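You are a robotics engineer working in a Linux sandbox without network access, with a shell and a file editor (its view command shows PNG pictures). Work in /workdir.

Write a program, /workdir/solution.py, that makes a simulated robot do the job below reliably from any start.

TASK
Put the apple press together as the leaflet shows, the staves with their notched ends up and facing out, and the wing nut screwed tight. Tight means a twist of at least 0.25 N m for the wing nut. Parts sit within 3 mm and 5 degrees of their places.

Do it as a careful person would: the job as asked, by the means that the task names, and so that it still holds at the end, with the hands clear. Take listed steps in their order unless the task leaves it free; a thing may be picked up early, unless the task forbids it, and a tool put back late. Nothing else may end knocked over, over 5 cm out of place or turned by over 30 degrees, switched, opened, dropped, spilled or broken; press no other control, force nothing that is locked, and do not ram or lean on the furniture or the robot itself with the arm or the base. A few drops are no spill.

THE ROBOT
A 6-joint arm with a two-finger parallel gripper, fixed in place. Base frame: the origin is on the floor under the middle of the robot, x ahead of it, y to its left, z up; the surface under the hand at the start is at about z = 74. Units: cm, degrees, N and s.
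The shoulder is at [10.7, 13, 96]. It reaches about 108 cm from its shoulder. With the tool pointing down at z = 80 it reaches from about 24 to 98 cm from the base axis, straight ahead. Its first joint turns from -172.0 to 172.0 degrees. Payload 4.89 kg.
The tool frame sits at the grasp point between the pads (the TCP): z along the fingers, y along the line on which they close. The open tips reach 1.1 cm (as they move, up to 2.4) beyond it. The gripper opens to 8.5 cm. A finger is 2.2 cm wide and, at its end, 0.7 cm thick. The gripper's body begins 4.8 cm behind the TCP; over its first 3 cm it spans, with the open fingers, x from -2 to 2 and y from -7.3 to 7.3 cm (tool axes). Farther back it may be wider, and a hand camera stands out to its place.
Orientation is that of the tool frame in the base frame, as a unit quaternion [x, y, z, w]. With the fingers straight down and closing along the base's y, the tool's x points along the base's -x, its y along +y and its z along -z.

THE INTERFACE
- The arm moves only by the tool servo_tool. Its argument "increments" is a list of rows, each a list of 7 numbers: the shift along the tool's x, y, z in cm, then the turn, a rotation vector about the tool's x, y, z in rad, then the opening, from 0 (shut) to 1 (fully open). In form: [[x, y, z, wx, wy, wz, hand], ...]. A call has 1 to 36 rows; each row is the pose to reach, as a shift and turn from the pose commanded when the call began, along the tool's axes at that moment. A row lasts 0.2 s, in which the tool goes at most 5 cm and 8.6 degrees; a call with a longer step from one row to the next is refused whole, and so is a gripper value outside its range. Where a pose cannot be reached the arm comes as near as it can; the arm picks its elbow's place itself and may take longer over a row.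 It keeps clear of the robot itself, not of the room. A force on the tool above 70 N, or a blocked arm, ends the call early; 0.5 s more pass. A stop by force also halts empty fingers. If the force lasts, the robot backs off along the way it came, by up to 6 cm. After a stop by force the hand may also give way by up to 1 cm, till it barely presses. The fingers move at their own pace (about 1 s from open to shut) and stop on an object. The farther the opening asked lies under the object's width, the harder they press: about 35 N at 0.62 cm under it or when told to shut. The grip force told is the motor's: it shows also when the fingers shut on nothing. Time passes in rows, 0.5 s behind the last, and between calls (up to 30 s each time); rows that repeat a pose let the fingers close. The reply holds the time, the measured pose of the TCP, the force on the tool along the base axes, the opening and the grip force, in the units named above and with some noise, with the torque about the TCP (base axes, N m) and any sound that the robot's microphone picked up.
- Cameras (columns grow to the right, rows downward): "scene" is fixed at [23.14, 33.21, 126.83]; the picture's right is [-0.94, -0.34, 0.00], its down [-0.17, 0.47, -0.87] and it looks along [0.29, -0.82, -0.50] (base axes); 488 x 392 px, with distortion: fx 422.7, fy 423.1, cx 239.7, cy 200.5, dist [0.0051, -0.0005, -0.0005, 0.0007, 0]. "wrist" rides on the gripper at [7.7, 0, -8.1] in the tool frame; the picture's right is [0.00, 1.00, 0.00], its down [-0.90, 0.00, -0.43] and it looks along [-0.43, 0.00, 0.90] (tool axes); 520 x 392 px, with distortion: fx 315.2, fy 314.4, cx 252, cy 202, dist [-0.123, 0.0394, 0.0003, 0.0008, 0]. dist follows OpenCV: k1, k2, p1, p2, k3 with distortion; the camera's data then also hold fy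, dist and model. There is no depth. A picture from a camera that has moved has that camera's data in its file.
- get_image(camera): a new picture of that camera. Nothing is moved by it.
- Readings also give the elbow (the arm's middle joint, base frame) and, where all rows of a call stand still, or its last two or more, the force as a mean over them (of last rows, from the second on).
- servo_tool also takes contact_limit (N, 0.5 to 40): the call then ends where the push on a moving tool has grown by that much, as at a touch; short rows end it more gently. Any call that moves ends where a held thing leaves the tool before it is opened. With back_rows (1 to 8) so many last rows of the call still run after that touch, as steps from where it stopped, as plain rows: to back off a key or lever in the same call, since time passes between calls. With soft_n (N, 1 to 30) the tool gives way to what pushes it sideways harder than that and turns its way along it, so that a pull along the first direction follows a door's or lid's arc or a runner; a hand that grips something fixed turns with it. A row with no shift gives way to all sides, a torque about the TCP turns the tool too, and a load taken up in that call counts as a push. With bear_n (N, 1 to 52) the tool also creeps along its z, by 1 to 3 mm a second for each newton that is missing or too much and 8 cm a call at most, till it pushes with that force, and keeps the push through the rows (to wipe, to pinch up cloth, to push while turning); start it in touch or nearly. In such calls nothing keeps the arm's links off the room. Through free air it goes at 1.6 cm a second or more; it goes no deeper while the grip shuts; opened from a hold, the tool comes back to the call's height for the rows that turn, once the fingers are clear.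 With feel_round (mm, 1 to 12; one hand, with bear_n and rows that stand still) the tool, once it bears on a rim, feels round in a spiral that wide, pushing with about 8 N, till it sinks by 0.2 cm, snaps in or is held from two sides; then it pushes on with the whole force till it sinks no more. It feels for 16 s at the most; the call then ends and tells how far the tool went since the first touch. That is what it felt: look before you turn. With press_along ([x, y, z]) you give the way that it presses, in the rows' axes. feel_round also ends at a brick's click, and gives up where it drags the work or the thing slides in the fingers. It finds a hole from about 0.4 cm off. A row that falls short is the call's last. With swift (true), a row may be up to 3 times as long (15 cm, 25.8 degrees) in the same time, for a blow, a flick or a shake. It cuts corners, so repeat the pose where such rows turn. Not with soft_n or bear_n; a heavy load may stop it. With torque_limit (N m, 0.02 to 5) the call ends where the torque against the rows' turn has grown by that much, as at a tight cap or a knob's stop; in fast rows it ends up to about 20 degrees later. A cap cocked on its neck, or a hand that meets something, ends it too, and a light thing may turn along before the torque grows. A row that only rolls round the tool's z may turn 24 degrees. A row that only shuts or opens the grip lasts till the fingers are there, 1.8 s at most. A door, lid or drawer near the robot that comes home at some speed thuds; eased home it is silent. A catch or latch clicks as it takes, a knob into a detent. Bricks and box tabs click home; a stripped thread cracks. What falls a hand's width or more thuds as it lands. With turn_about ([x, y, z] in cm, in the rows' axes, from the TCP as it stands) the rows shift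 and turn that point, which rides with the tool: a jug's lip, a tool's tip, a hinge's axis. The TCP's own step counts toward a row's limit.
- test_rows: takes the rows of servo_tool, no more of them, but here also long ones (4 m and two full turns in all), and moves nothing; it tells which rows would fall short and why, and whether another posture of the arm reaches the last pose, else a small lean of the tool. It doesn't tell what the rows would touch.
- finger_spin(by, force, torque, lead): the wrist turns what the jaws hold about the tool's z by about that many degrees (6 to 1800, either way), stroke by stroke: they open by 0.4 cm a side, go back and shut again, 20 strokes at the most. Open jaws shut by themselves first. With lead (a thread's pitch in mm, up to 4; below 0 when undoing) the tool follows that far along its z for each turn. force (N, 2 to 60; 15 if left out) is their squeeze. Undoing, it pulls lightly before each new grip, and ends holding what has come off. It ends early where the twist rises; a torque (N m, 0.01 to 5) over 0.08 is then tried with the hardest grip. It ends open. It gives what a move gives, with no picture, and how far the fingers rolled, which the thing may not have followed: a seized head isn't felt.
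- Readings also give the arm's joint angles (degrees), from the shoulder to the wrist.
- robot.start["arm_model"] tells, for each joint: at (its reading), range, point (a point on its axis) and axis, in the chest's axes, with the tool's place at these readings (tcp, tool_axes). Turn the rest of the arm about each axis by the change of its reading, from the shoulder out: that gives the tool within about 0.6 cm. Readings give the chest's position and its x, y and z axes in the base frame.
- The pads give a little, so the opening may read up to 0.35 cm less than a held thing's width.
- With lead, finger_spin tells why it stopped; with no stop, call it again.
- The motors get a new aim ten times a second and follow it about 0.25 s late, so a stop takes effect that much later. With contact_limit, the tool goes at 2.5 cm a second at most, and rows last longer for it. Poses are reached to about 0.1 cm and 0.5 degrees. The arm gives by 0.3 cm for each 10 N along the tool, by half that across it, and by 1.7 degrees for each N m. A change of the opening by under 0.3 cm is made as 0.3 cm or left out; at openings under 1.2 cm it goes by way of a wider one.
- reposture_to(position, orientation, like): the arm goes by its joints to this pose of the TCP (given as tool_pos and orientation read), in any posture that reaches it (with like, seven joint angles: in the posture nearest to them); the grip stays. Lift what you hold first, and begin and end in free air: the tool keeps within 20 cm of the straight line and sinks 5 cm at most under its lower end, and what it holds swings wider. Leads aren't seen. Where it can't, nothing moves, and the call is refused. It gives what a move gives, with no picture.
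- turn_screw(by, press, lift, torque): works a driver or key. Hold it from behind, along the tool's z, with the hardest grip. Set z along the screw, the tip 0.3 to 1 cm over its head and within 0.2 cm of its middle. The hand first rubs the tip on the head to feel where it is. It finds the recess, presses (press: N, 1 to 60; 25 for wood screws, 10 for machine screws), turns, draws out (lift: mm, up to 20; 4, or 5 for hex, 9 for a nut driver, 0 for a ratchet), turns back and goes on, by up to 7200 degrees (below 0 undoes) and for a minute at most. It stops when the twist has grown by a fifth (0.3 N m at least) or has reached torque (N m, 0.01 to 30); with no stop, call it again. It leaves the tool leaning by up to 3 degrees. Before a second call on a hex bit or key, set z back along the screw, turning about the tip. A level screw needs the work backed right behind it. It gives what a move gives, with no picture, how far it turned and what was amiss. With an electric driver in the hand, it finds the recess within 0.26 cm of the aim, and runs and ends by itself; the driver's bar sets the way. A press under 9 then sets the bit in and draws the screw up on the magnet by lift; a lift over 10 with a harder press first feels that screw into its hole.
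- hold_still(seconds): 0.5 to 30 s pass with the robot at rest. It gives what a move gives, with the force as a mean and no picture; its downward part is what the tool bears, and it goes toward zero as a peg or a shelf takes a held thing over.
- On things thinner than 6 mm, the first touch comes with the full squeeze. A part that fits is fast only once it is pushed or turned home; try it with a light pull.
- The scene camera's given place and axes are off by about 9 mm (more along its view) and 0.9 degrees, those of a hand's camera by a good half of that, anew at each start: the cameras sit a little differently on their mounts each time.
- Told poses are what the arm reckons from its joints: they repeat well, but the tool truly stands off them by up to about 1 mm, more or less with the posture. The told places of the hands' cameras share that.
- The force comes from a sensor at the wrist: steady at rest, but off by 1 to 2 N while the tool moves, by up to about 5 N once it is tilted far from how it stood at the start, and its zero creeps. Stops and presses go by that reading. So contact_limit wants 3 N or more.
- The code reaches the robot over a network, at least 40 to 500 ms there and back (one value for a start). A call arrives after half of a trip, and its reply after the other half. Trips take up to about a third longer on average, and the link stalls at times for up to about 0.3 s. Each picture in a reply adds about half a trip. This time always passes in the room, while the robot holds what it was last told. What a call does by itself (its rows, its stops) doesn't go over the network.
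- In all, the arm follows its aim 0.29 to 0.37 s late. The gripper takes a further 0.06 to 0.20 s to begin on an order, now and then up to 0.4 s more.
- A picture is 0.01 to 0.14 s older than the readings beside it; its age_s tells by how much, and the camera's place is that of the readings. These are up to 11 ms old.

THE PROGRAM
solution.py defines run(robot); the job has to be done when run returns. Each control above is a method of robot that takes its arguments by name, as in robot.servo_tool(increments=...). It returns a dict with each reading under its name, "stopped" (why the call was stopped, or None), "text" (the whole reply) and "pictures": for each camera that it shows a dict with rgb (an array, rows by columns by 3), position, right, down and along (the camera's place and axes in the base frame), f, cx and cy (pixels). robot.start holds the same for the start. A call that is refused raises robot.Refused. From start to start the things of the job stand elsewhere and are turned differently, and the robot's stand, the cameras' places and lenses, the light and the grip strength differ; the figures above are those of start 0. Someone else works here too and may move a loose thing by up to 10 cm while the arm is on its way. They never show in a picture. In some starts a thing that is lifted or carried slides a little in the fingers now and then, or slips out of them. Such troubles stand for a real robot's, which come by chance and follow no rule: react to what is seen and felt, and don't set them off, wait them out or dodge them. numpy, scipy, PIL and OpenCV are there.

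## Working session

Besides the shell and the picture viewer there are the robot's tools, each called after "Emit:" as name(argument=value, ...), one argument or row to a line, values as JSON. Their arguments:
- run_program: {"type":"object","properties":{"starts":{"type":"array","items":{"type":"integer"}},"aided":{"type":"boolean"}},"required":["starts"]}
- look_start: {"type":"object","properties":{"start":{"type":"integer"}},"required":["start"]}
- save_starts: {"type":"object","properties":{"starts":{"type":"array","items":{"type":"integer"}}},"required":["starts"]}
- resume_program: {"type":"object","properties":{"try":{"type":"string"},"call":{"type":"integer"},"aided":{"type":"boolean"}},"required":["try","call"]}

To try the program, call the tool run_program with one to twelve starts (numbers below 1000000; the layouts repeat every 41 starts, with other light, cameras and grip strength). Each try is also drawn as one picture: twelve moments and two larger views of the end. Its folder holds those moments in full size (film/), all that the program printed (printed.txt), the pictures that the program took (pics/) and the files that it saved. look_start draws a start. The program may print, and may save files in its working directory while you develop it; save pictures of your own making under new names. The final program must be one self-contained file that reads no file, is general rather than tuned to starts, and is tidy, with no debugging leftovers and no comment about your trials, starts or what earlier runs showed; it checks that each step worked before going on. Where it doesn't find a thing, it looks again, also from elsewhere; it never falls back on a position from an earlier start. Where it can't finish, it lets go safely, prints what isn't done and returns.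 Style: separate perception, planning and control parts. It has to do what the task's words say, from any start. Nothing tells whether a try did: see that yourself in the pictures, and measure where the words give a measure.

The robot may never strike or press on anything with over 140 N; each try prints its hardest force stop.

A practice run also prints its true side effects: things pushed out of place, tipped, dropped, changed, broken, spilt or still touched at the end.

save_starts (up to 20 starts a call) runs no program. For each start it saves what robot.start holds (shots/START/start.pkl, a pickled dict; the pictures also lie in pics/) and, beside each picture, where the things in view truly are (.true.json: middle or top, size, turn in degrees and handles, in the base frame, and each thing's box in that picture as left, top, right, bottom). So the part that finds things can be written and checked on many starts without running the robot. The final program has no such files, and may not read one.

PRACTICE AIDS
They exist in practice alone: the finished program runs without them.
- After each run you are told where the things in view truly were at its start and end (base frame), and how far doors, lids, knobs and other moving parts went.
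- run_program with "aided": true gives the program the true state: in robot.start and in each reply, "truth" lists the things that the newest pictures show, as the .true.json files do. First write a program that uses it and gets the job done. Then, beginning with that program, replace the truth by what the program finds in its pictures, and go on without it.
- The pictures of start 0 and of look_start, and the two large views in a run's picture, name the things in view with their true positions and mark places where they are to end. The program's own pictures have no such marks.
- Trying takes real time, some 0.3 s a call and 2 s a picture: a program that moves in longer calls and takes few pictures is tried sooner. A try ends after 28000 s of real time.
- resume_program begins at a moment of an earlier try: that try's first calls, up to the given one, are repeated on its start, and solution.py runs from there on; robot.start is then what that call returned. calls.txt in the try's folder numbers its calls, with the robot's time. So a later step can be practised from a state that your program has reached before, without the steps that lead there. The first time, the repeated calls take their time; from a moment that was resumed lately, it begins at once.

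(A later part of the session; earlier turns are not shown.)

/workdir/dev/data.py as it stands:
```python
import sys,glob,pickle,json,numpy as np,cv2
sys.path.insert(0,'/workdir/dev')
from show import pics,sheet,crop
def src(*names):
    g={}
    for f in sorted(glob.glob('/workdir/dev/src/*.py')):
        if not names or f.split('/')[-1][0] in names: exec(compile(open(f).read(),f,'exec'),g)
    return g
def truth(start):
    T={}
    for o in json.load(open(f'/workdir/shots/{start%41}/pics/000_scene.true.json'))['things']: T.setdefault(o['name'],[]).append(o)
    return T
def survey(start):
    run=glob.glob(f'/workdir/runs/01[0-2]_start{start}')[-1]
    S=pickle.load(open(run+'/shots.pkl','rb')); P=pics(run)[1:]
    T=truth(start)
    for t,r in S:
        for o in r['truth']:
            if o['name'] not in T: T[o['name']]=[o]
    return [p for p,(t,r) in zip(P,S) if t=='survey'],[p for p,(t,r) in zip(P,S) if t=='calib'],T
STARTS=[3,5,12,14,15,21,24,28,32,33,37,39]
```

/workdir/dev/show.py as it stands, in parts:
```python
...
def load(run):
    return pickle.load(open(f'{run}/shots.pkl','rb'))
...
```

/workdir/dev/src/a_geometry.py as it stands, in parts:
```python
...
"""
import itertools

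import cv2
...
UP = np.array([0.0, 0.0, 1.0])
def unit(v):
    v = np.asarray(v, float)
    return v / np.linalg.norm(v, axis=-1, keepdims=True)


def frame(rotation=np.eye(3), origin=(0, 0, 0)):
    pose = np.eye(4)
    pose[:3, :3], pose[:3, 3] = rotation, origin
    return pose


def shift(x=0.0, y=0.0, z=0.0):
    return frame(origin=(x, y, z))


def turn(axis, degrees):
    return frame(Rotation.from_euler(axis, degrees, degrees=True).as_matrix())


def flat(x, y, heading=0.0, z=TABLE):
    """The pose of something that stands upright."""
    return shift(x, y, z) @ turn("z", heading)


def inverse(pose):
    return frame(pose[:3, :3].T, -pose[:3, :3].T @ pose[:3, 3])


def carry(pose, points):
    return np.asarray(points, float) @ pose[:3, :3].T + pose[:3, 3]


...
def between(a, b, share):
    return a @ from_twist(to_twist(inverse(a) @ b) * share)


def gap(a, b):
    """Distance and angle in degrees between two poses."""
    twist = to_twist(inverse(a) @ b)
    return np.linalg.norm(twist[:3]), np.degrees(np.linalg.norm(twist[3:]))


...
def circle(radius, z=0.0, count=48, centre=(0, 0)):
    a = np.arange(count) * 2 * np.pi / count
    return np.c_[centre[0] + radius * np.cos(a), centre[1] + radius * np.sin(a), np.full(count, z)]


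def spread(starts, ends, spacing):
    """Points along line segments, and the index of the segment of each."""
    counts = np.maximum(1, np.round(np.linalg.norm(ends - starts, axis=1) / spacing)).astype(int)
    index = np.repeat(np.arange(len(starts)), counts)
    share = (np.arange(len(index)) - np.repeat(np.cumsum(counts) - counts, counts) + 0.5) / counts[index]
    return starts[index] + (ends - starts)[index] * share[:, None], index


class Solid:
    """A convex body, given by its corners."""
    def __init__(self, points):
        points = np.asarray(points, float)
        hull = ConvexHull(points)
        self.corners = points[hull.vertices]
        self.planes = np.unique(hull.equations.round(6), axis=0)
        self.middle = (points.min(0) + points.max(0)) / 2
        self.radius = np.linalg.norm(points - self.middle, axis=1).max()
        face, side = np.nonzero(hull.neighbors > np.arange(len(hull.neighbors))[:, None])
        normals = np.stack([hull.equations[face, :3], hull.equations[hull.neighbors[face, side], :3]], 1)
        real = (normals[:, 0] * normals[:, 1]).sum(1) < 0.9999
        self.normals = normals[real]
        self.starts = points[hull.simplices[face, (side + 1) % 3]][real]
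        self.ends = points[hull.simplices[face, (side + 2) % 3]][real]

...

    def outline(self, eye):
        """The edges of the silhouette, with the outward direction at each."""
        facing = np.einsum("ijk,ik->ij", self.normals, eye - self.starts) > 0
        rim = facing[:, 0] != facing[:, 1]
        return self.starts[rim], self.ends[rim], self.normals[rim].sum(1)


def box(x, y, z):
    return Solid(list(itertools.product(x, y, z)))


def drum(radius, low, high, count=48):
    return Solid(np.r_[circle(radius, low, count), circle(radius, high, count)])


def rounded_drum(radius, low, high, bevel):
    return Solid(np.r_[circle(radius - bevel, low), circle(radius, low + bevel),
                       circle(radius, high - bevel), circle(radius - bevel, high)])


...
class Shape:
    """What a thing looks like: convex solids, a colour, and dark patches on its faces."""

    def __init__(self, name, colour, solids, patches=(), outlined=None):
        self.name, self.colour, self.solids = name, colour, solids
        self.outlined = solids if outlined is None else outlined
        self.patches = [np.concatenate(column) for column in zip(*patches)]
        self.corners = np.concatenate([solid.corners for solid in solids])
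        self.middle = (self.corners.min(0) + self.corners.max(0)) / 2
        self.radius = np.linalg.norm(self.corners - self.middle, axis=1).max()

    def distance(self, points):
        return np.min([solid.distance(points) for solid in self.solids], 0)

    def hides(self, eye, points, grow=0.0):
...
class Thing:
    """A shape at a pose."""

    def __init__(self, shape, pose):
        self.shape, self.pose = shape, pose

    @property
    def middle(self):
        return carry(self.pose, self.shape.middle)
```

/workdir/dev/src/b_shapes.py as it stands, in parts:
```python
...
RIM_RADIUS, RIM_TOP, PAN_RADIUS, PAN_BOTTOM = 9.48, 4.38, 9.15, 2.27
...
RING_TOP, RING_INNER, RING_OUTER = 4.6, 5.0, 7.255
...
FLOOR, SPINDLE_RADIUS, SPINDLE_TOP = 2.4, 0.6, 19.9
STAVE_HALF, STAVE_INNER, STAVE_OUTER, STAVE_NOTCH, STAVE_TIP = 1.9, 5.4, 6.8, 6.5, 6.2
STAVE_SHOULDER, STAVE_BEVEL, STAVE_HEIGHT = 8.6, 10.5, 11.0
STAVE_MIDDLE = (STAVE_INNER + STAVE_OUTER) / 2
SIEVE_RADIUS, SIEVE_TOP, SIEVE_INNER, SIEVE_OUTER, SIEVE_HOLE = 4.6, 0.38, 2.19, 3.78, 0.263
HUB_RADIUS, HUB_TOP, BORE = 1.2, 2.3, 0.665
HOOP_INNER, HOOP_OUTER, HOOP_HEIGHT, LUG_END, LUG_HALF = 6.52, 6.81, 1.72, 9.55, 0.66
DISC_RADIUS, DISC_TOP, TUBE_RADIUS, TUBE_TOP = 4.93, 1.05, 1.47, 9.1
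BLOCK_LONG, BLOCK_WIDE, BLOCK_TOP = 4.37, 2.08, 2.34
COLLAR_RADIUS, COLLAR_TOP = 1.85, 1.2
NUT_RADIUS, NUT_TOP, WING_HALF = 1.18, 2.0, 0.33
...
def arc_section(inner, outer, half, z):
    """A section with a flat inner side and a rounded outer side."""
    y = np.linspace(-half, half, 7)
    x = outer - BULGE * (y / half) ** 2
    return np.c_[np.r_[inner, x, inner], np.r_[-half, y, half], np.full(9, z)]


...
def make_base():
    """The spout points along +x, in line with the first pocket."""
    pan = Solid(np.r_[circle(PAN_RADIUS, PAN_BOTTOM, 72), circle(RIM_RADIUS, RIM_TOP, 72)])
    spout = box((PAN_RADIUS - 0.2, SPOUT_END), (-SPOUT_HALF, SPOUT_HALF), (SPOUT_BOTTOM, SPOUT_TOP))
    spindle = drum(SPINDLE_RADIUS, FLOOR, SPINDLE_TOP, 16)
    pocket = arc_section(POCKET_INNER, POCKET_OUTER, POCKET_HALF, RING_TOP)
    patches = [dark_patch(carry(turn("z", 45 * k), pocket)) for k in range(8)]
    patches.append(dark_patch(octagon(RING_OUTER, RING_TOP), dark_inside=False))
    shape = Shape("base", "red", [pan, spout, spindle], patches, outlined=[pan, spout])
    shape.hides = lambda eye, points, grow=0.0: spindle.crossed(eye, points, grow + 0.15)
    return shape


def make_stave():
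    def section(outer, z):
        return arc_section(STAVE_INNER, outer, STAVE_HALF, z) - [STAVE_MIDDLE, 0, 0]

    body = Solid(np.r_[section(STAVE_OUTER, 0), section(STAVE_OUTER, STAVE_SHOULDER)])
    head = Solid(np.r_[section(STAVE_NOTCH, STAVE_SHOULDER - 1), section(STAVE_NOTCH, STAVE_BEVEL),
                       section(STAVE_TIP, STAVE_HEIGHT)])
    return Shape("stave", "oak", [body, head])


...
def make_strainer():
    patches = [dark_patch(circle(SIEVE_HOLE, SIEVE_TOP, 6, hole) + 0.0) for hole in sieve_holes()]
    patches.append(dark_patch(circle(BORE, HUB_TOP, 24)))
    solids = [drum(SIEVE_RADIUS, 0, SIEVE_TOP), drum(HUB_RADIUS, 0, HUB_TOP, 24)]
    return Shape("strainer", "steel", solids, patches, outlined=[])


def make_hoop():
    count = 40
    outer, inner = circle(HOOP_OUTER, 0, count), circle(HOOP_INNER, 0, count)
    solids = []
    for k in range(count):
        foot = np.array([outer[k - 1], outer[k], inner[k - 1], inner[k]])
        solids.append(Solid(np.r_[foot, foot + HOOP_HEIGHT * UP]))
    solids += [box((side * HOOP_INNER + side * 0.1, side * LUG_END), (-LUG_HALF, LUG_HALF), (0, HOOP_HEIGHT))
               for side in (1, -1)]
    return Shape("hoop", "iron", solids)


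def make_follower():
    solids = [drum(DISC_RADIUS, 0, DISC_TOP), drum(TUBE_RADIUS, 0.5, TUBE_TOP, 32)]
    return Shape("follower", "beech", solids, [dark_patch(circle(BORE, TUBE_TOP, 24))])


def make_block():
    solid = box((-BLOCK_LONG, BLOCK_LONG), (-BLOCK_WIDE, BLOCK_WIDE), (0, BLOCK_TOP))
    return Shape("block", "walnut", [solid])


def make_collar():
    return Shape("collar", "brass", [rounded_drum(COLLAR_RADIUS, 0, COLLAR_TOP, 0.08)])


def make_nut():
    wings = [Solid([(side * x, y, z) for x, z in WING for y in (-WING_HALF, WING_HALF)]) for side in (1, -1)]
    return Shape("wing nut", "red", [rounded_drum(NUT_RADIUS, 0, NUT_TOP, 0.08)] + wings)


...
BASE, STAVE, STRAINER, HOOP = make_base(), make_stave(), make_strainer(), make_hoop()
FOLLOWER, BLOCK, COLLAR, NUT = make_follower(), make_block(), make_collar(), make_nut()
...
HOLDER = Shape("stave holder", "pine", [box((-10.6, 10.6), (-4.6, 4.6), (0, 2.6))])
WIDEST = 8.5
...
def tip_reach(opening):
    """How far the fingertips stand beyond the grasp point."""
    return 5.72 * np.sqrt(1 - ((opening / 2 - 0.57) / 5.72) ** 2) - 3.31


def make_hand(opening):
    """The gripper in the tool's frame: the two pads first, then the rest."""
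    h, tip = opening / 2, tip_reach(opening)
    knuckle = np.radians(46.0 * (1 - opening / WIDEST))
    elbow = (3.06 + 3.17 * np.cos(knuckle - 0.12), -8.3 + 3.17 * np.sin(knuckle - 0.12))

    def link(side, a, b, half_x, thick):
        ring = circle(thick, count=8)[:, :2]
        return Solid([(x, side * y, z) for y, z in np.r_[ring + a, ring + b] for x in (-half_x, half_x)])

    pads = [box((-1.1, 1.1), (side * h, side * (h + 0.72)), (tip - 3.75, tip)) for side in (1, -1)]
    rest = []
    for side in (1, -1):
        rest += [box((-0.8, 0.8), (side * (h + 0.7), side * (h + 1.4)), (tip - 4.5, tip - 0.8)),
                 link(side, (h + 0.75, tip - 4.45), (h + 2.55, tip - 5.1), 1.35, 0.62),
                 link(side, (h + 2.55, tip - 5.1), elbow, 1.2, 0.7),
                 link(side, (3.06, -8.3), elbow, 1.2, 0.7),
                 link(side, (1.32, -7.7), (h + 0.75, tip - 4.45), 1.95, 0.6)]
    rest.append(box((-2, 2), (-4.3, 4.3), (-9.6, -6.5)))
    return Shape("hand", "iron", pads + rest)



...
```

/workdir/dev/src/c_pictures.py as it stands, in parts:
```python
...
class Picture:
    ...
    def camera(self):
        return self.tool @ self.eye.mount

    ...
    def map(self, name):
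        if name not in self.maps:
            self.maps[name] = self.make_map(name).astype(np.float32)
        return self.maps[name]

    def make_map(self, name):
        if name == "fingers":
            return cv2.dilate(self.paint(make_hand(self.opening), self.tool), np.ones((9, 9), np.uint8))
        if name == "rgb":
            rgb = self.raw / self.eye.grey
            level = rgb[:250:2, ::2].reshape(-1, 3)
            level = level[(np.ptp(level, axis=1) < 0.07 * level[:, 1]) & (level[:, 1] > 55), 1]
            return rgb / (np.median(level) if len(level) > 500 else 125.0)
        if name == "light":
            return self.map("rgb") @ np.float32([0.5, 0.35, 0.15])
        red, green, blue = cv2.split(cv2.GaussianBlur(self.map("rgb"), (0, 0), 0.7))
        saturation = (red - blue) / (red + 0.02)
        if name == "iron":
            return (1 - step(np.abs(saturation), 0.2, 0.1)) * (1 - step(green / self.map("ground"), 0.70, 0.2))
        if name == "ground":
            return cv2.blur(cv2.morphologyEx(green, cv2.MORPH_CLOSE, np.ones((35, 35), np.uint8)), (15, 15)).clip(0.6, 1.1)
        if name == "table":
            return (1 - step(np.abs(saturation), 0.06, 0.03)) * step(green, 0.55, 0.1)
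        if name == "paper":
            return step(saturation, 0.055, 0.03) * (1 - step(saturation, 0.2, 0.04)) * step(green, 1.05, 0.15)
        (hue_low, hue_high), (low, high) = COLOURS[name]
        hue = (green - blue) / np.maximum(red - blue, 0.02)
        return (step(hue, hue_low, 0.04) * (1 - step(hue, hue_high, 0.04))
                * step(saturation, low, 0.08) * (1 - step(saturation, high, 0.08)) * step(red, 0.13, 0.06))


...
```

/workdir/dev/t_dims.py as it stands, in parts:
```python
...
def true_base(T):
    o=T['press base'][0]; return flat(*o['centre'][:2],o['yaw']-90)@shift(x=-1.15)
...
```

View /workdir/v/a.png

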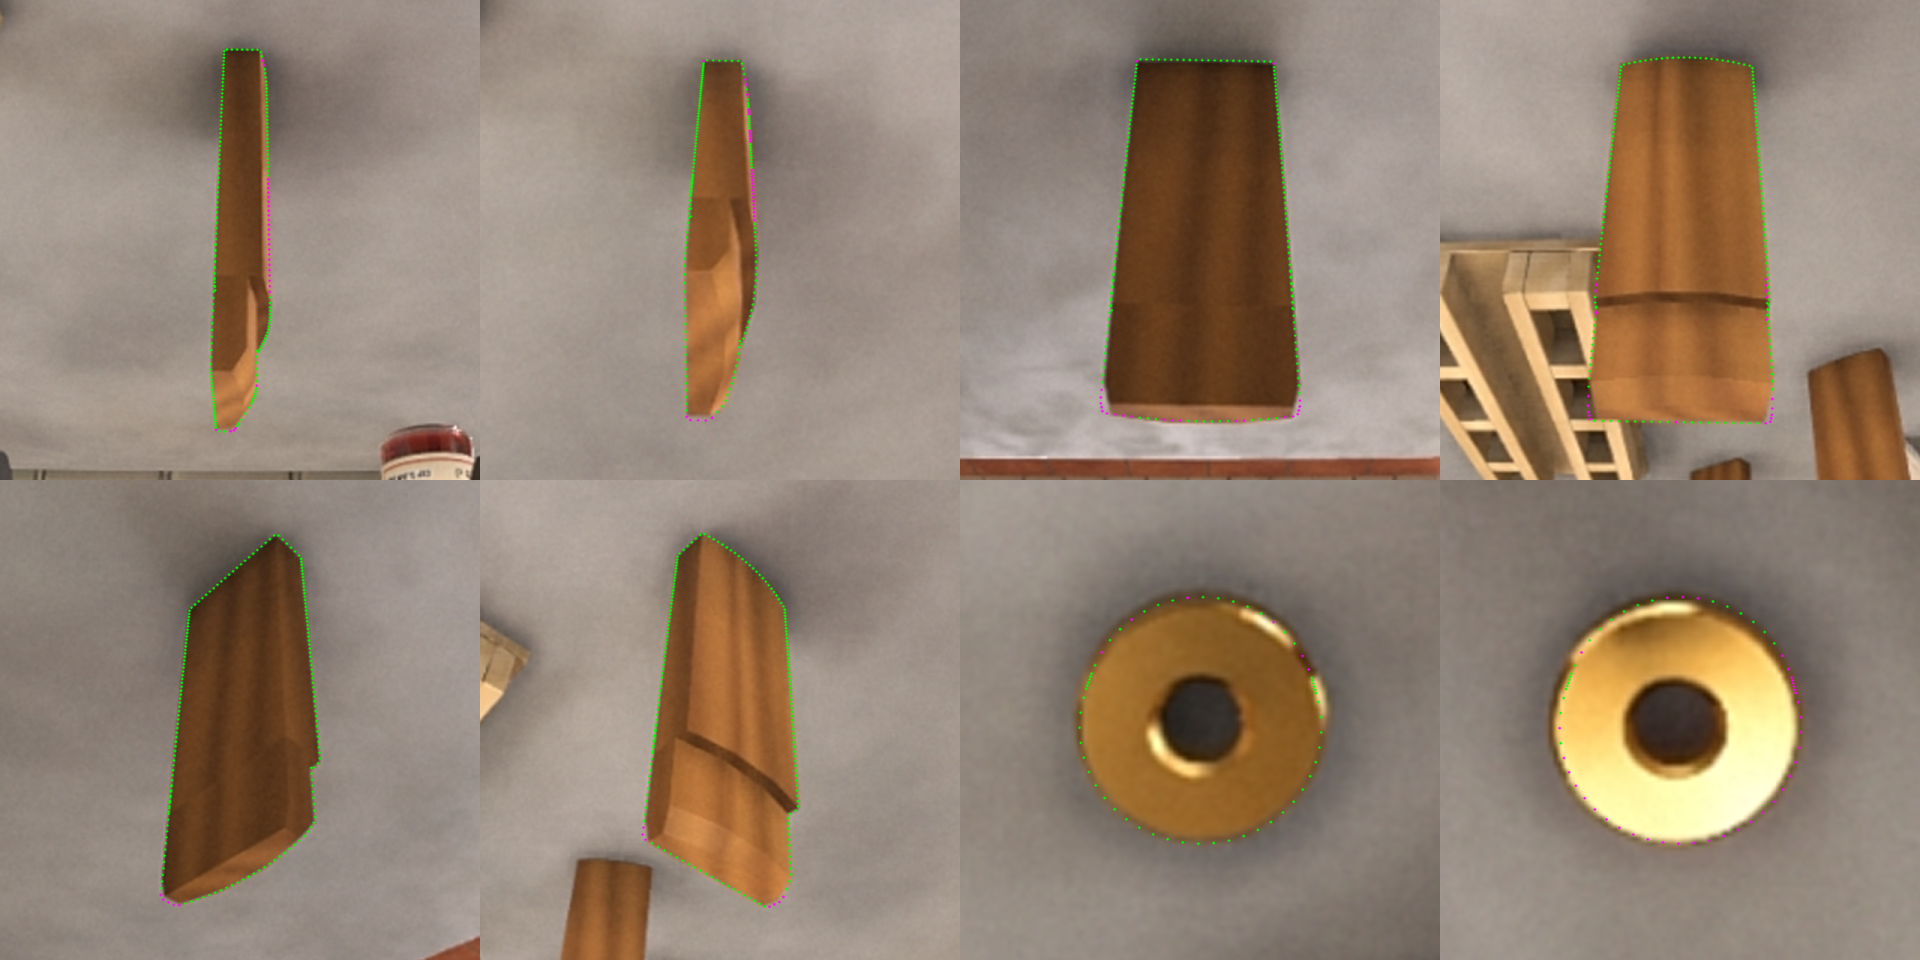

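```bash
cd /workdir/dev; python3 - <<'EOF'
import pickle,numpy as np
for s in (0,1,12,26):
    st=pickle.load(open(f'/workdir/shots/{s}/start.pkl','rb'))
    if s==0: print(st.keys()); print(st['arm_model'])
    print(s,st['chest position'],st['tool_pos'],st['joint angles'],st['arm_model']['joints'][0] if 'joints' in st['arm_model'] else '', st['pictures']['scene']['position'])
EOF
```

```text
dict_keys(['stopped', 'text', 't', 'tool_pos', 'orientation', 'contact_force', 'wrist_torque', 'opening', 'grip_force', 'joint angles', 'elbow', 'chest position', 'chest axes', 'pictures', 'arm_model'])
{'at': [-20.07, 3.42, 0.0, 98.14, 101.58, 90.0, -20.07], 'range': [[-170.0, 170.0], [-95.0, 112.0], [0.0, 0.0], [2.0, 164.0], [-66.0, 273.0], [-170.0, 170.0], [-175.0, 175.0]], 'point': [[6.0, 0.0, 0.0], [10.74, 12.96, 0.0], [10.74, 12.96, 0.0], [8.62, -0.21, 42.42], [44.69, -13.39, 34.57], [49.05, -1.46, 34.57], [58.44, -4.89, 24.57]], 'axis': [[0.0, 0.0, 1.0], [0.3432, 0.9393, 0.0], [0.0, 0.0, 0.0], [0.3432, 0.9393, 0.0], [-0.3432, -0.9393, 0.0], [-0.9393, 0.3432, -0.0003], [0.0003, -0.0001, -1.0]], 'slides': [False, False, False, False, False, False, False], 'tcp': [58.45, -4.9, 10.37], 'tool_axes': [[-1.0, 0.0, -0.0003], [0.0, 1.0, -0.0001], [0.0003, -0.0001, -1.0]]}
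0 [0.02, 0.0, 95.99] [58.45, -4.89, 106.37] [-20.1, 3.4, 0.0, 98.1, 101.6, 90.0, -20.1]  [ 23.14  33.21 126.83]
1 [-0.01, 0.01, 96.0] [41.15, -37.56, 103.93] [-62.0, 2.5, 0.0, 102.8, 105.3, 90.0, -62.0]  [  1.81  80.78 127.8 ]
12 [-0.01, 0.0, 96.01] [57.05, 9.28, 101.42] [-4.6, 4.2, 0.0, 104.8, 108.8, 90.0, -4.6]  [ 44.57  76.4  114.14]
26 [0.01, 0.01, 95.98] [33.64, -31.69, 104.85] [-67.4, -11.4, 0.0, 114.1, 102.8, 90.1, -67.5]  [   6.98 -108.83  118.21]
```

```bash
cd /workdir/dev; python3 - <<'EOF'
s=open('src/a_geometry.py').read()
s=s.replace('''def drum(radius, low, high, count=48):
    return Solid(np.r_[circle(radius, low, count), circle(radius, high, count)])


def rounded_drum(radius, low, high, bevel):
    return Solid(np.r_[circle(radius - bevel, low), circle(radius, low + bevel),
                       circle(radius, high - bevel), circle(radius - bevel, high)])
''','''class Drum(Solid):
    """An upright cylinder; its bore counts for distances only."""

    def __init__(self, radius, low, high, bore=-np.inf):
        count = 48 if radius > 3 else 24
        super().__init__(np.r_[circle(radius, low, count), circle(radius, high, count)])
        self.sizes = radius, low, high, bore

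    def distance(self, points):
        radius, low, high, bore = self.sizes
        r, z = np.hypot(points[..., 0], points[..., 1]), points[..., 2]
        return np.maximum(np.maximum(r - radius, bore - r), np.maximum(low - z, z - high))
''')
s=s.replace('''        self.middle = (points.min(0) + points.max(0)) / 2
        self.radius = np.linalg.norm(points - self.middle, axis=1).max()
        face''','''        face''')
s=s.replace('''    def outline(self, eye):
''','''    def skin(self, spacing):
        """Points all over the surface."""
        points = [self.corners, spread(self.starts, self.ends, 0.7 * spacing)[0]]
        low, high = self.corners.min(0), self.corners.max(0)
        inner = grid(*(np.linspace(a, b, int((b - a) / spacing) + 2) for a, b in zip(low, high))).reshape(-1, 3)
        depth = inner @ self.planes[:, :3].T + self.planes[:, 3]
        near = (depth.max(1) < 1e-6) & (depth.max(1) > -0.7 * spacing)
        return np.concatenate(points + [(inner - depth.max(1)[:, None] * self.planes[depth.argmax(1), :3])[near]])

    def outline(self, eye):
''')
s=s.replace('''def spread(starts''','''def grid(*axes):
    return np.stack(np.meshgrid(*axes, indexing="ij"), -1)


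def spread(starts''')
s=s.replace('''    """What a thing looks like: convex solids, a colour, and dark patches on its faces."""

    def __init__(self, name, colour, solids, patches=(), outlined=None):
        self.name, self.colour, self.solids = name, colour, solids
        self.outlined = solids if outlined is None else outlined
''','''    """A thing's form: convex solids of one colour, and dark patches on their faces.

    Where given, only the solids of outlined show as edges, and those of bulk take up its room.
    """

    def __init__(self, name, colour, solids, patches=(), outlined=None, bulk=None):
        self.name, self.colour, self.solids = name, colour, solids
        self.outlined = solids if outlined is None else outlined
        self.bulk = bulk or solids
''').replace("return np.min([solid.distance(points) for solid in self.solids], 0)","return np.min([solid.distance(points) for solid in self.bulk], 0)")
s=s.replace("import itertools\n","import functools\nimport itertools\nfrom collections import namedtuple\n")
s=s.replace('''        self.shape, self.pose = shape, pose
''','''        self.shape, self.pose = shape, pose
        self.pictures = []
''').replace('"""A shape at a pose."""','"""A shape at a pose, and the pictures that show it there."""')
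open('src/a_geometry.py','w').write(s)

s=open('src/b_shapes.py').read()
s=s.replace("STAVE_HALF, STAVE_INNER, STAVE_OUTER, STAVE_NOTCH, STAVE_TIP = 1.9, 5.4, 6.8, 6.5, 6.2","STAVE_HALF, STAVE_INNER, STAVE_OUTER, STAVE_NOTCH, STAVE_TIP = 1.9, 5.37, 6.76, 6.43, 6.13")
s=s.replace('''    def section(outer, z):
        return arc_section(STAVE_INNER, outer, STAVE_HALF, z) - [STAVE_MIDDLE, 0, 0]
''','''    def section(outer, z, half=STAVE_HALF):
        return arc_section(STAVE_INNER, outer, half, z) - [STAVE_MIDDLE, 0, 0]
''').replace("section(STAVE_TIP, STAVE_HEIGHT)","section(STAVE_TIP, STAVE_HEIGHT, STAVE_HALF - 0.15)")
s=s.replace("drum(SPINDLE_RADIUS, FLOOR, SPINDLE_TOP, 16)","Drum(SPINDLE_RADIUS, FLOOR, SPINDLE_TOP)")
s=s.replace('''    shape = Shape("base", "red", [pan, spout, spindle], patches, outlined=[pan, spout])
''','''    bulk = [Drum(RIM_RADIUS, 0, RING_TOP, RING_INNER), Drum(RIM_RADIUS, 0, FLOOR), spout, spindle]
    shape = Shape("base", "red", [pan, spout, spindle], patches, outlined=[pan, spout], bulk=bulk)
''')
s=s.replace("[drum(SIEVE_RADIUS, 0, SIEVE_TOP), drum(HUB_RADIUS, 0, HUB_TOP, 24)]","[Drum(SIEVE_RADIUS, 0, SIEVE_TOP), Drum(HUB_RADIUS, 0, HUB_TOP)]")
s=s.replace('''    solids += [box((side * HOOP_INNER + side * 0.1, side * LUG_END), (-LUG_HALF, LUG_HALF), (0, HOOP_HEIGHT))
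               for side in (1, -1)]
    return Shape("hoop", "iron", solids)''','''    lugs = [box((side * (HOOP_INNER + 0.1), side * LUG_END), (-LUG_HALF, LUG_HALF), (0, HOOP_HEIGHT)) for side in (1, -1)]
    return Shape("hoop", "iron", solids + lugs, bulk=[Drum(HOOP_OUTER, 0, HOOP_HEIGHT, HOOP_INNER)] + lugs)''')
s=s.replace("[drum(DISC_RADIUS, 0, DISC_TOP), drum(TUBE_RADIUS, 0.5, TUBE_TOP, 32)]","[Drum(DISC_RADIUS, 0, DISC_TOP), Drum(TUBE_RADIUS, 0.5, TUBE_TOP)]")
s=s.replace('''    return Shape("block", "walnut", [solid])''','''    return Shape("block", "walnut", [solid])''')
s=s.replace("[rounded_drum(COLLAR_RADIUS, 0, COLLAR_TOP, 0.08)]","[Drum(COLLAR_RADIUS, 0, COLLAR_TOP)]").replace("COLLAR_RADIUS, COLLAR_TOP = 1.85, 1.2","COLLAR_RADIUS, COLLAR_TOP = 1.83, 1.18")
s=s.replace("rounded_drum(NUT_RADIUS, 0, NUT_TOP, 0.08)","Drum(NUT_RADIUS - 0.02, 0, NUT_TOP)")
s=s.replace('''    rest.append(box((-2, 2), (-4.3, 4.3), (-9.6, -6.5)))
    return Shape("hand", "iron", pads + rest)''','''    rest.append(box((-2, 2), (-4.3, 4.3), (-9.6, -6.5)))
    behind = [Drum(3.9, -15, -9.5), box((-5.4, -3), (-1.5, 1.5), (-12.8, -8.2)), box((3, 8), (-1.3, 1.3), (-13, -10.3)),
              Solid(carry(shift(8.2, 0, -10.3) @ turn("y", -25.5), box(*[(-1.5, 1.5)] * 3).corners))]
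    return Shape("hand", "iron", pads + rest, bulk=pads + rest + behind)''')
s=s.replace('def make_hand(opening):\n    """The gripper in the tool\'s frame: the two pads first, then the rest."""','@functools.lru_cache(None)\ndef make_hand(opening):\n    """The gripper in the tool\'s frame; its bulk takes in the body and the camera."""')
open('src/b_shapes.py','w').write(s)
s=open('src/c_pictures.py').read()
s=s.replace("make_hand(self.opening)","make_hand(round(min(self.opening, WIDEST), 1))")
open('src/c_pictures.py','w').write(s)
EOF
cat > src/e_plan.py <<'EOF'
# =============================================================================
# Planning: the arm's joints, room to move, grasps and routes
# =============================================================================

SHOULDER = np.array([6.0, 0.0, 96.0])
UPPER_ARM, FOREARM, WRIST_SIDE, WRIST_DROP, HAND_LENGTH = 42.5, 39.22, 13.39, 10.0, 24.2
JOINT_LOW = np.array([-113.0, -85.0, 5.0, -55.0, 12.0, -172.0])
JOINT_HIGH = np.array([150.0, 105.0, 158.0, 255.0, 165.0, 172.0])
FAR = 4.0
STAND_OFF = 9.0


def swing_axes(swing):
    zero = np.zeros_like(swing)
    return np.stack([np.cos(swing), np.sin(swing), zero], -1), np.stack([-np.sin(swing), np.cos(swing), zero], -1)


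def arm_at(joints):
    """For rows of six joint angles: the tool's poses, and the elbow and the three wrist joints."""
    swing, lift, bend, pitch, yaw, roll = np.radians(joints).T[..., None]
    out, side = swing_axes(swing[:, 0])
    elbow = SHOULDER + UPPER_ARM * (np.sin(lift) * out + np.cos(lift) * UP)
    first = elbow + FOREARM * (np.sin(lift + bend) * out + np.cos(lift + bend) * UP)
    slope = lift + bend - pitch
    ahead = np.cos(slope) * out - np.sin(slope) * UP
    second = first + WRIST_SIDE * side
    third = second + WRIST_DROP * ahead
    z = np.cos(yaw) * side - np.sin(yaw) * (np.cos(slope) * UP + np.sin(slope) * out)
    x = -np.cos(roll) * ahead - np.sin(roll) * np.cross(z, ahead)
    poses = np.tile(np.eye(4), (len(joints), 1, 1))
    poses[:, :3] = np.stack([x, np.cross(z, x), z, third + HAND_LENGTH * z], -1)
    return poses, (elbow, first, second, third)


def joints_for(poses):
    """The joint angles, elbow up, for each of the tool's poses; NaN where it is out of reach."""
    x, z = poses[:, :3, 0], poses[:, :3, 2]
    third = poses[:, :3, 3] - HAND_LENGTH * z - SHOULDER
    with np.errstate(invalid="ignore", divide="ignore"):
        swing = np.arctan2(third[:, 1], third[:, 0]) - np.arcsin(WRIST_SIDE / np.hypot(third[:, 0], third[:, 1]))
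        out, side = swing_axes(swing)
        ahead = unit(np.cross(z, side))
        first = third - WRIST_DROP * ahead
        along, up = (first * out).sum(1), first[:, 2]
        bend = np.arccos((along ** 2 + up ** 2 - UPPER_ARM ** 2 - FOREARM ** 2) / (2 * UPPER_ARM * FOREARM))
        lift = np.arctan2(along, up) - np.arctan2(FOREARM * np.sin(bend), UPPER_ARM + FOREARM * np.cos(bend))
        slope = np.arctan2(-ahead[:, 2], (ahead * out).sum(1))
        roll = np.arctan2(-(x * np.cross(z, ahead)).sum(1), -(x * ahead).sum(1))
        joints = np.degrees(np.c_[swing, lift, bend, lift + bend - slope, np.arccos((z * side).sum(1)), roll])
        joints[~((joints > JOINT_LOW) & (joints < JOINT_HIGH)).all(1)] = np.nan
    return joints


def strain(joints):
    """How near each posture is to the ends of the joints' ranges."""
    room = np.minimum(joints - JOINT_LOW, JOINT_HIGH - joints)
    return (np.clip(1 - room / [12, 10, 30, 30, 35, 12], 0, 1) ** 2).sum(1)


def arm_balls(joints):
    """Balls that cover the arm behind the gripper, and how far they and the hand keep from the robot itself."""
    poses, (elbow, first, second, third) = arm_at(joints)
    side, z = (second - first) / WRIST_SIDE, poses[:, :3, 2]

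    def chain(a, b, count):
        return a[:, None] + (b - a)[:, None] * np.linspace(0, 1, count)[:, None]

    upper = chain(SHOULDER + 13.8 * side, elbow + 13.8 * side, 8)
    fore = chain(elbow, first, 9)
    wrist = np.concatenate([chain(first - 2 * side, second, 4), chain(second, third, 3)], 1)
    hand = chain(third - 2 * z, third + 9 * z, 4)
    balls = np.concatenate([upper, fore, wrist, hand], 1)
    radii = np.r_[np.full(8, 6.5), np.full(9, 5.0), np.full(7, 5.0), np.full(4, 4.8)]
    corners = np.array([(8.2, 0, -10.3), (0, 5, -7), (0, -5, -7), (0, 0, 0), (-3.5, 0, -10.5), (0, 0, -12)])
    outer = np.concatenate([corners @ poses[:, :3, :3].swapaxes(1, 2) + poses[:, None, :3, 3], hand], 1)
    column = np.broadcast_to(SHOULDER + np.outer(np.arange(-40, 8, 6), UP), (len(joints), 8, 3))
    inner = np.concatenate([upper, fore, column], 1)
    apart = np.linalg.norm(outer[:, :, None] - inner[:, None], axis=-1)
    apart -= np.r_[np.full(6, 3.0), np.full(4, 4.5)][:, None] + np.r_[np.full(8, 7.0), np.full(9, 5.0), np.full(8, 11.0)]
    return balls, radii, apart.min((1, 2))


class Cloud:
    """Points on the skin of some solids, in bunches, for quick tests of distance."""

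    def __init__(self, solids, spacing=1.0):
        points = np.concatenate([solid.skin(spacing) for solid in solids])
        bunches = [points[np.unique(np.round(points / 0.35), axis=0, return_index=True)[1]]]
        while len(bunches[0]) > 40:
            ordered = [bunch[np.argsort(bunch[:, np.ptp(bunch, axis=0).argmax()])] for bunch in bunches]
            bunches = [half for bunch in ordered for half in np.array_split(bunch, 2)]
        self.points = np.array([np.resize(bunch, (len(bunches[0]), 3)) for bunch in bunches])
        self.centres = (self.points.min(1) + self.points.max(1)) / 2
        self.radii = np.linalg.norm(self.points - self.centres[:, None], axis=2).max(1)

    def distance(self, poses, things):
        """For each pose of the cloud, its distance to the nearest of the things, up to FAR."""
        least = np.full(len(poses), FAR)
        for thing in things:
            local = (inverse(thing.pose) @ poses)[:, :3].swapaxes(1, 2)
            rough = thing.shape.distance(self.centres @ local[:, :3] + local[:, 3:])
            pose, bunch = np.nonzero(rough - self.radii < np.minimum(least, rough.min(1) + 0.5)[:, None])
            fine = thing.shape.distance(self.points[bunch] @ local[pose, :3] + local[pose, 3:])
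            np.minimum.at(least, pose, fine.min(1))
        return least


@functools.lru_cache(None)
def hand_cloud(opening):
    return Cloud(make_hand(opening).bulk)


@functools.lru_cache(None)
def shape_cloud(shape):
    return Cloud(shape.bulk)


TABLE_TOP = Thing(Shape("table", "table", [box((-300, 300), (-300, 300), (-50, 0))]), flat(0, 0))


def clearances(poses, opening, things, own=()):
    """For each pose of the tool: its joints, the room between robot and things, and that to the table and own.

    The room is below zero where the pose is out of reach.
    """
    joints = joints_for(poses)
    room, under = np.full((2, len(poses)), -1.0)
    live = np.nonzero(~np.isnan(joints[:, 0]))[0]
    cloud = hand_cloud(round(min(opening, WIDEST), 1))
    under[live] = cloud.distance(poses[live], [TABLE_TOP, *own])
    live = live[under[live] > -0.5]
    if len(live):
        balls, radii, least = arm_balls(joints[live])
        least = np.where(least > 0, FAR, -1)
        for thing in [TABLE_TOP, *things]:
            least = np.minimum(least, (thing.shape.distance(carry(inverse(thing.pose), balls)) - radii).min(1))
        room[live] = np.minimum(least, cloud.distance(poses[live], things))
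    return joints, room, under


Grasp = namedtuple("Grasp", "pose width cost")


def pinches(lowest, closing, down, width, tilts, cost=0.0, best=0.0):
    """Grasps that close along an axis, leaning about it from down, with the pads reaching as far as lowest."""
    closing, down = np.array(closing, float), np.array(down, float)
    across = np.cross(closing, down)
    grasps = []
    for tilt, sign in itertools.product(tilts, (1, -1)):
        s, c = np.sin(np.radians(tilt)), np.cos(np.radians(tilt))
        z, y = c * down - s * across, sign * closing
        tip = lowest - 1.1 * abs(s) * down - 1.2 * s * across
        pose = frame(np.c_[np.cross(y, z), y, z], tip - tip_reach(width) * z)
        grasps.append(Grasp(pose, width, cost + (abs(abs(tilt) - best) / 30) ** 2))
    return grasps


def both_ways(*tilts):
    return sorted({sign * tilt for tilt in tilts for sign in (1, -1)})


def spins(step_degrees):
    return np.array([turn("z", angle) for angle in np.arange(0, 360, step_degrees)])


class Handling:
    """How a part may be held.

    grasps are for putting it on the press, others only for setting it down elsewhere;
    turns leave it looking the same; it comes down on its place from the height entry.
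    """

    def __init__(self, grasps, others, turns, entry):
        self.grasps, self.turns, self.entry = grasps + others, turns, entry
        self.final = np.arange(len(self.grasps)) < len(grasps)


X, Y, Z = np.eye(3)
LEANS = both_ways(0, 12, 24, 36, 48, 60, 72, 84)
HANDLING = {
    STAVE: Handling(
        pinches((-0.165, 0, 8.9), X, -Z, 1.06, both_ways(24, 32, 40, 50), best=24),
        pinches((-0.165, 0, 8.9), X, -Z, 1.06, both_ways(0, 12, 60, 72, 84))
        + pinches((0, 0, 7.8), Y, -Z, 3.8, LEANS, 0.3),
        spins(360), RING_TOP - FLOOR),
    STRAINER: Handling(
        pinches((0, 0, 0.6), X, -Z, 2.4, (32, 38, 44, 50, 56), best=38),
        pinches((0, 0, 0.6), X, -Z, 2.4, (0, 15, 64)), spins(15), SPINDLE_TOP - FLOOR),
    HOOP: Handling(
        pinches((8.3, 0, 0.2), Y, -Z, 1.35, (0, -12, -24, -36, -48), best=12), [], spins(180), 9.0),
    FOLLOWER: Handling(
        pinches((0, 0, 7.0), X, -Z, 2.95, (20, 28, 36, 44, 52), best=24),
        pinches((0, 0, 6.0), X, -Z, 2.95, (0, 20, 40, 55, 65, 72, 80, 88)), spins(15), 15.2),
    BLOCK: Handling(
        pinches((0, 0, 0.5), Y, -Z, 4.2, both_ways(0, 12, 24, 36, 48)), [], spins(180), 6.0),
    COLLAR: Handling(
        pinches((0, 0, 0.15), X, -Z, 3.7, (0, 12, 24, 36)), [], spins(15), 3.6),
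    NUT: Handling(
        pinches((0, 0, 1.0), X, -Z, 5.56, (0,)),
        pinches((0, 1.03, 2.06), X, Y, 5.56, both_ways(0, 30, 38, 45, 52), best=45)
        + pinches((0, -1.03, 2.06), X, -Y, 5.56, both_ways(0, 30, 38, 45, 52), best=45), spins(180), 2.4),
}


def jaws_round(grasp, taking):
    """The opening with which the hand comes to a part or leaves it."""
    return min(grasp.width + (2.4 if taking else 1.2), WIDEST)


def grasp_costs(shape, pose, things, taking, rise, usable):
    """For each usable grasp and each turn of a part at this pose, the cost of taking or leaving it there."""
    handling = HANDLING[shape]
    costs = np.full((len(handling.grasps), len(handling.turns)), np.inf)
    backs = np.array([shift(z=-back) for back in (0, 2, 4.5, STAND_OFF)])
    rises = np.array([shift(z=height) for height in np.linspace(0, rise, int(rise / 2.5) + 2)[1:]])
    for width in {grasp.width for grasp in handling.grasps}:
        chosen = [k for k, grasp in enumerate(handling.grasps) if grasp.width == width and usable[k]]
        if not chosen:
            continue
        tools = (pose @ handling.turns @ np.array([handling.grasps[k].pose for k in chosen])[:, None]).reshape(-1, 4, 4)
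        opening = jaws_round(handling.grasps[chosen[0]], taking)
        stages = [(np.eye(4), back, opening, [Thing(shape, pose)]) for back in backs]
        stages += [(up, np.eye(4), width, []) for up in rises]
        live, worst = np.arange(len(tools)), np.zeros(len(tools))
        for up, back, jaws, own in stages:
            joints, room, under = clearances(up @ tools[live] @ back, jaws, things, own)
            if own and not back[2, 3]:
                first = np.full((len(tools), 6), np.nan)
                first[live] = joints
            cost = 2 * strain(joints) + 4 * np.clip(1 - room / 2, 0, 1) ** 2
            worst[live] = np.maximum(worst[live], cost)
            live = live[(room > 0.25) & (under > 0.08) & (np.abs(joints - first[live]).max(1) < 90)]
        found = np.full(len(tools), np.inf)
        found[live] = worst[live]
        costs[chosen] = found.reshape(len(chosen), -1)
    return costs + np.array([grasp.cost / 2 for grasp in handling.grasps])[:, None]


def straight(start, goal, spacing=2.0):
    distance, angle = gap(start, goal)
    count = int(np.ceil(max(distance / spacing, angle / (1.9 * spacing), 1e-9)))
    return np.array([between(start, goal, (k + 1) / count) for k in range(count)])


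def sweep(start, goal):
    """The tool's poses while the joints go evenly from one posture to another."""
    a, b = joints_for(np.array([start, goal]))
    poses = arm_at(np.linspace(a, b, 400))[0]
    moved = np.linalg.norm(np.diff(poses[:, :3, 3], axis=0), axis=1)
    turned = np.degrees(np.linalg.norm(np.diff(poses[:, :3, :3], axis=0), axis=(1, 2)) / np.sqrt(2))
    way = np.cumsum(np.maximum(moved / 1.7, turned / 3.2))
    picked = np.searchsorted(way, np.linspace(0, way[-1], int(way[-1]) + 2)[1:-1])
    return np.concatenate([poses[picked + 1], goal[None]])


def aloft(pose, height):
    """The pose raised to a height, and drawn in or out as far as it takes to be in easy reach."""
    if pose[2, 3] >= height:
        return pose
    out = unit((pose[:3, 3] - SHOULDER) * [1, 1, 0])
    pulls = np.array([0, -1, 1, -2, 2, -4, 4, -6, 6, -9, 9, -12, 12, -16, -20])
    poses = np.array([shift(*(pull * out + (height - pose[2, 3]) * UP)) @ pose for pull in pulls])
    joints = joints_for(poses)
    cost = np.nan_to_num(np.abs(pulls) + 3 * strain(joints), nan=np.inf)
    return poses[cost.argmin()] if np.isfinite(cost.min()) else None


def passable(path, opening, things, held, margin):
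    """Whether robot and load keep the margin along a path; near its ends less will do."""
    joints, room, under = clearances(path, opening, things)
    if np.isnan(joints).any() or np.abs(np.diff(joints, axis=0)).max() > 30:
        return False
    rooms = [room, under]
    if held:
        rooms.append(shape_cloud(held.shape).distance(path @ held.pose, [TABLE_TOP, *things]))
    way = np.r_[0, np.cumsum(np.linalg.norm(np.diff(path[:, :3, 3], axis=0), axis=1) + 0.1)]
    for room in rooms:
        ends = np.minimum(min(room[0], 1) - 0.3 + 0.2 * way, min(room[-1], 1) - 0.3 + 0.2 * (way[-1] - way))
        if (room < np.minimum(margin, ends)).any():
            return False
    return True


def routes(start, goal, opening, things, held=None):
    """Yields free paths between two poses: the low and direct ones first."""
    def vias():
        for height in (0, 92, 97, 102, 107, 112, 118):
            yield aloft(start, height), aloft(goal, height)
        joints = joints_for(np.array([start, goal]))
        for height, lift, bend in itertools.product((0, 100, 108, 116), (-5, -25), (85, 105)):
            tucked = [arm_at(np.array([[q[0], lift, bend, lift + bend + 10, 90, q[5]]]))[0][0] for q in joints]
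            yield aloft(start, height), *tucked, aloft(goal, height)

    for margin in (3.0, 1.5):
        for via in vias():
            if any(pose is None for pose in via) or np.isnan(joints_for(np.array(via))).any():
                continue
            legs = [straight(start, via[0]), *map(sweep, via, via[1:]), straight(via[-1], goal)]
            if passable(np.concatenate([start[None], *legs]), opening, things, held, margin):
                yield np.concatenate([leg[(len(leg) - 1) % 2::2] for leg in legs])
EOF
cat > t7.py <<'EOF'
from t_dims import *
import time
def true_things(T):
    R=[]
    def tp(o,dy=0): return flat(*o['centre'][:2],o['yaw']+dy)
    for o in T.get('oak stave',[]): R.append(Thing(STAVE,tp(o,-90)))
    for n,s in (('steel strainer',STRAINER),('iron hoop',HOOP),('beech follower',FOLLOWER),('pressing block',BLOCK),('brass collar',COLLAR),('stave holder',HOLDER)):
        if n in T: R.append(Thing(s,tp(T[n][0])))
    if 'wing nut' in T: o=T['wing nut'][0]; R.append(Thing(NUT,flat(*o['centre'][:2],o['yaw'],75.2)@turn('x',90)@shift(z=-1.7)))
    return [Thing(BASE,true_base(T))]+R
if __name__=='__main__':
    q=np.array([[-20.07,3.42,98.14,101.58,90,-20.07],[30,40,60,120,70,50]]); P,_=arm_at(q); print(P[0],joints_for(P))
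    t=time.time(); c=hand_cloud(3.5); print(c.points.shape,time.time()-t)
    things=true_things(truth(0)); base=things[0]
    for th in things[1:]:
        if th.shape not in HANDLING: continue
        t=time.time(); h=HANDLING[th.shape]
        c=grasp_costs(th.shape,th.pose,[o for o in things if o is not th],True,3,np.ones(len(h.grasps),bool))
        print(th.shape.name,th.pose[:2,3],c.shape,np.isfinite(c).sum(),c[h.final].min(1).round(1),round(time.time()-t,2))
EOF
python3 t7.py
```

```text
[[ -1.      0.      0.     58.468]
 [ -0.      1.     -0.     -4.914]
 [ -0.     -0.     -1.    106.368]
 [  0.      0.      0.      1.   ]] [[-20.07   3.42  98.14 101.58  90.   -20.07]
 [ 30.    40.    60.   120.    70.    50.  ]]
(64, 37, 3) 0.012290716171264648
stave [63.9 -5.3] (64, 1) 45 [0.4 inf 0.1 1.7 0.  1.2 0.  0.8 0.  0.  0.1 0.1 0.6 0.6 1.3 1.3] 0.13
stave [ 30.9 -35.3] (64, 1) 40 [inf inf 0.2 2.1 0.  0.  0.  0.  0.9 0.9 1.6 1.6 inf inf inf inf] 0.08
stave [ 71.  -21.6] (64, 1) 40 [0.9 0.9 0.1 0.1 0.  0.  0.  0.  0.  0.  0.  0.  0.1 0.1 0.5 0.5] 0.08
stave [ 53.4 -63.9] (64, 1) 34 [0.5 0.5 0.1 0.1 0.  0.  0.  0.  0.  0.  0.2 0.2 1.3 1.3 inf inf] 0.07
stave [ 42.  -34.1] (64, 1) 36 [1.3 1.3 0.7 0.7 0.3 0.3 0.1 0.1 1.6 0.  inf 0.3 inf inf inf inf] 0.12
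stave [ 65.1 -33.9] (64, 1) 38 [0.5 0.5 0.1 0.1 0.  0.  0.  0.  0.  0.  0.  0.  0.1 0.1 0.4 inf] 0.16
stave [ 35.2 -11.9] (64, 1) 34 [1.2 1.2 1.1 1.1 1.1 1.1 1.1 1.1 0.4 0.4 0.3 0.3 0.3 0.3 0.5 inf] 0.12
stave [ 45.7 -18.5] (64, 1) 41 [0.4 1.4 0.1 0.6 0.  0.2 0.  0.  0.9 0.9 1.5 1.5 inf inf inf inf] 0.1
strainer [ 63.6 -44.2] (16, 24) 146 [0.  0.  0.  0.  0.3 0.  1.  2.1 0.9 inf] 0.47
hoop [ 36.7 -83.2] (10, 2) 12 [0.1 0.1 0.1 0.1 0.5 0.5 1.6 1.6 inf inf] 0.04
follower [ 65.9 -75. ] (26, 24) 122 [0.  0.  0.  0.  0.1 0.1 0.2 0.2 0.4 0.4] 0.19
block [ 35.8 -22.8] (18, 2) 20 [inf inf 2.3 3.3 0.4 2.4 0.3 0.4 0.6 0.6 0.4 0.3 2.4 0.4 3.3 2.3 inf inf] 0.08
collar [ 45.4 -25.5] (8, 24) 45 [0.4 0.4 0.5 0.5 2.6 2.6 1.8 1.7] 0.16
wing nut [48.681 -7.797] (38, 2) 28 [inf inf] 0.07
```

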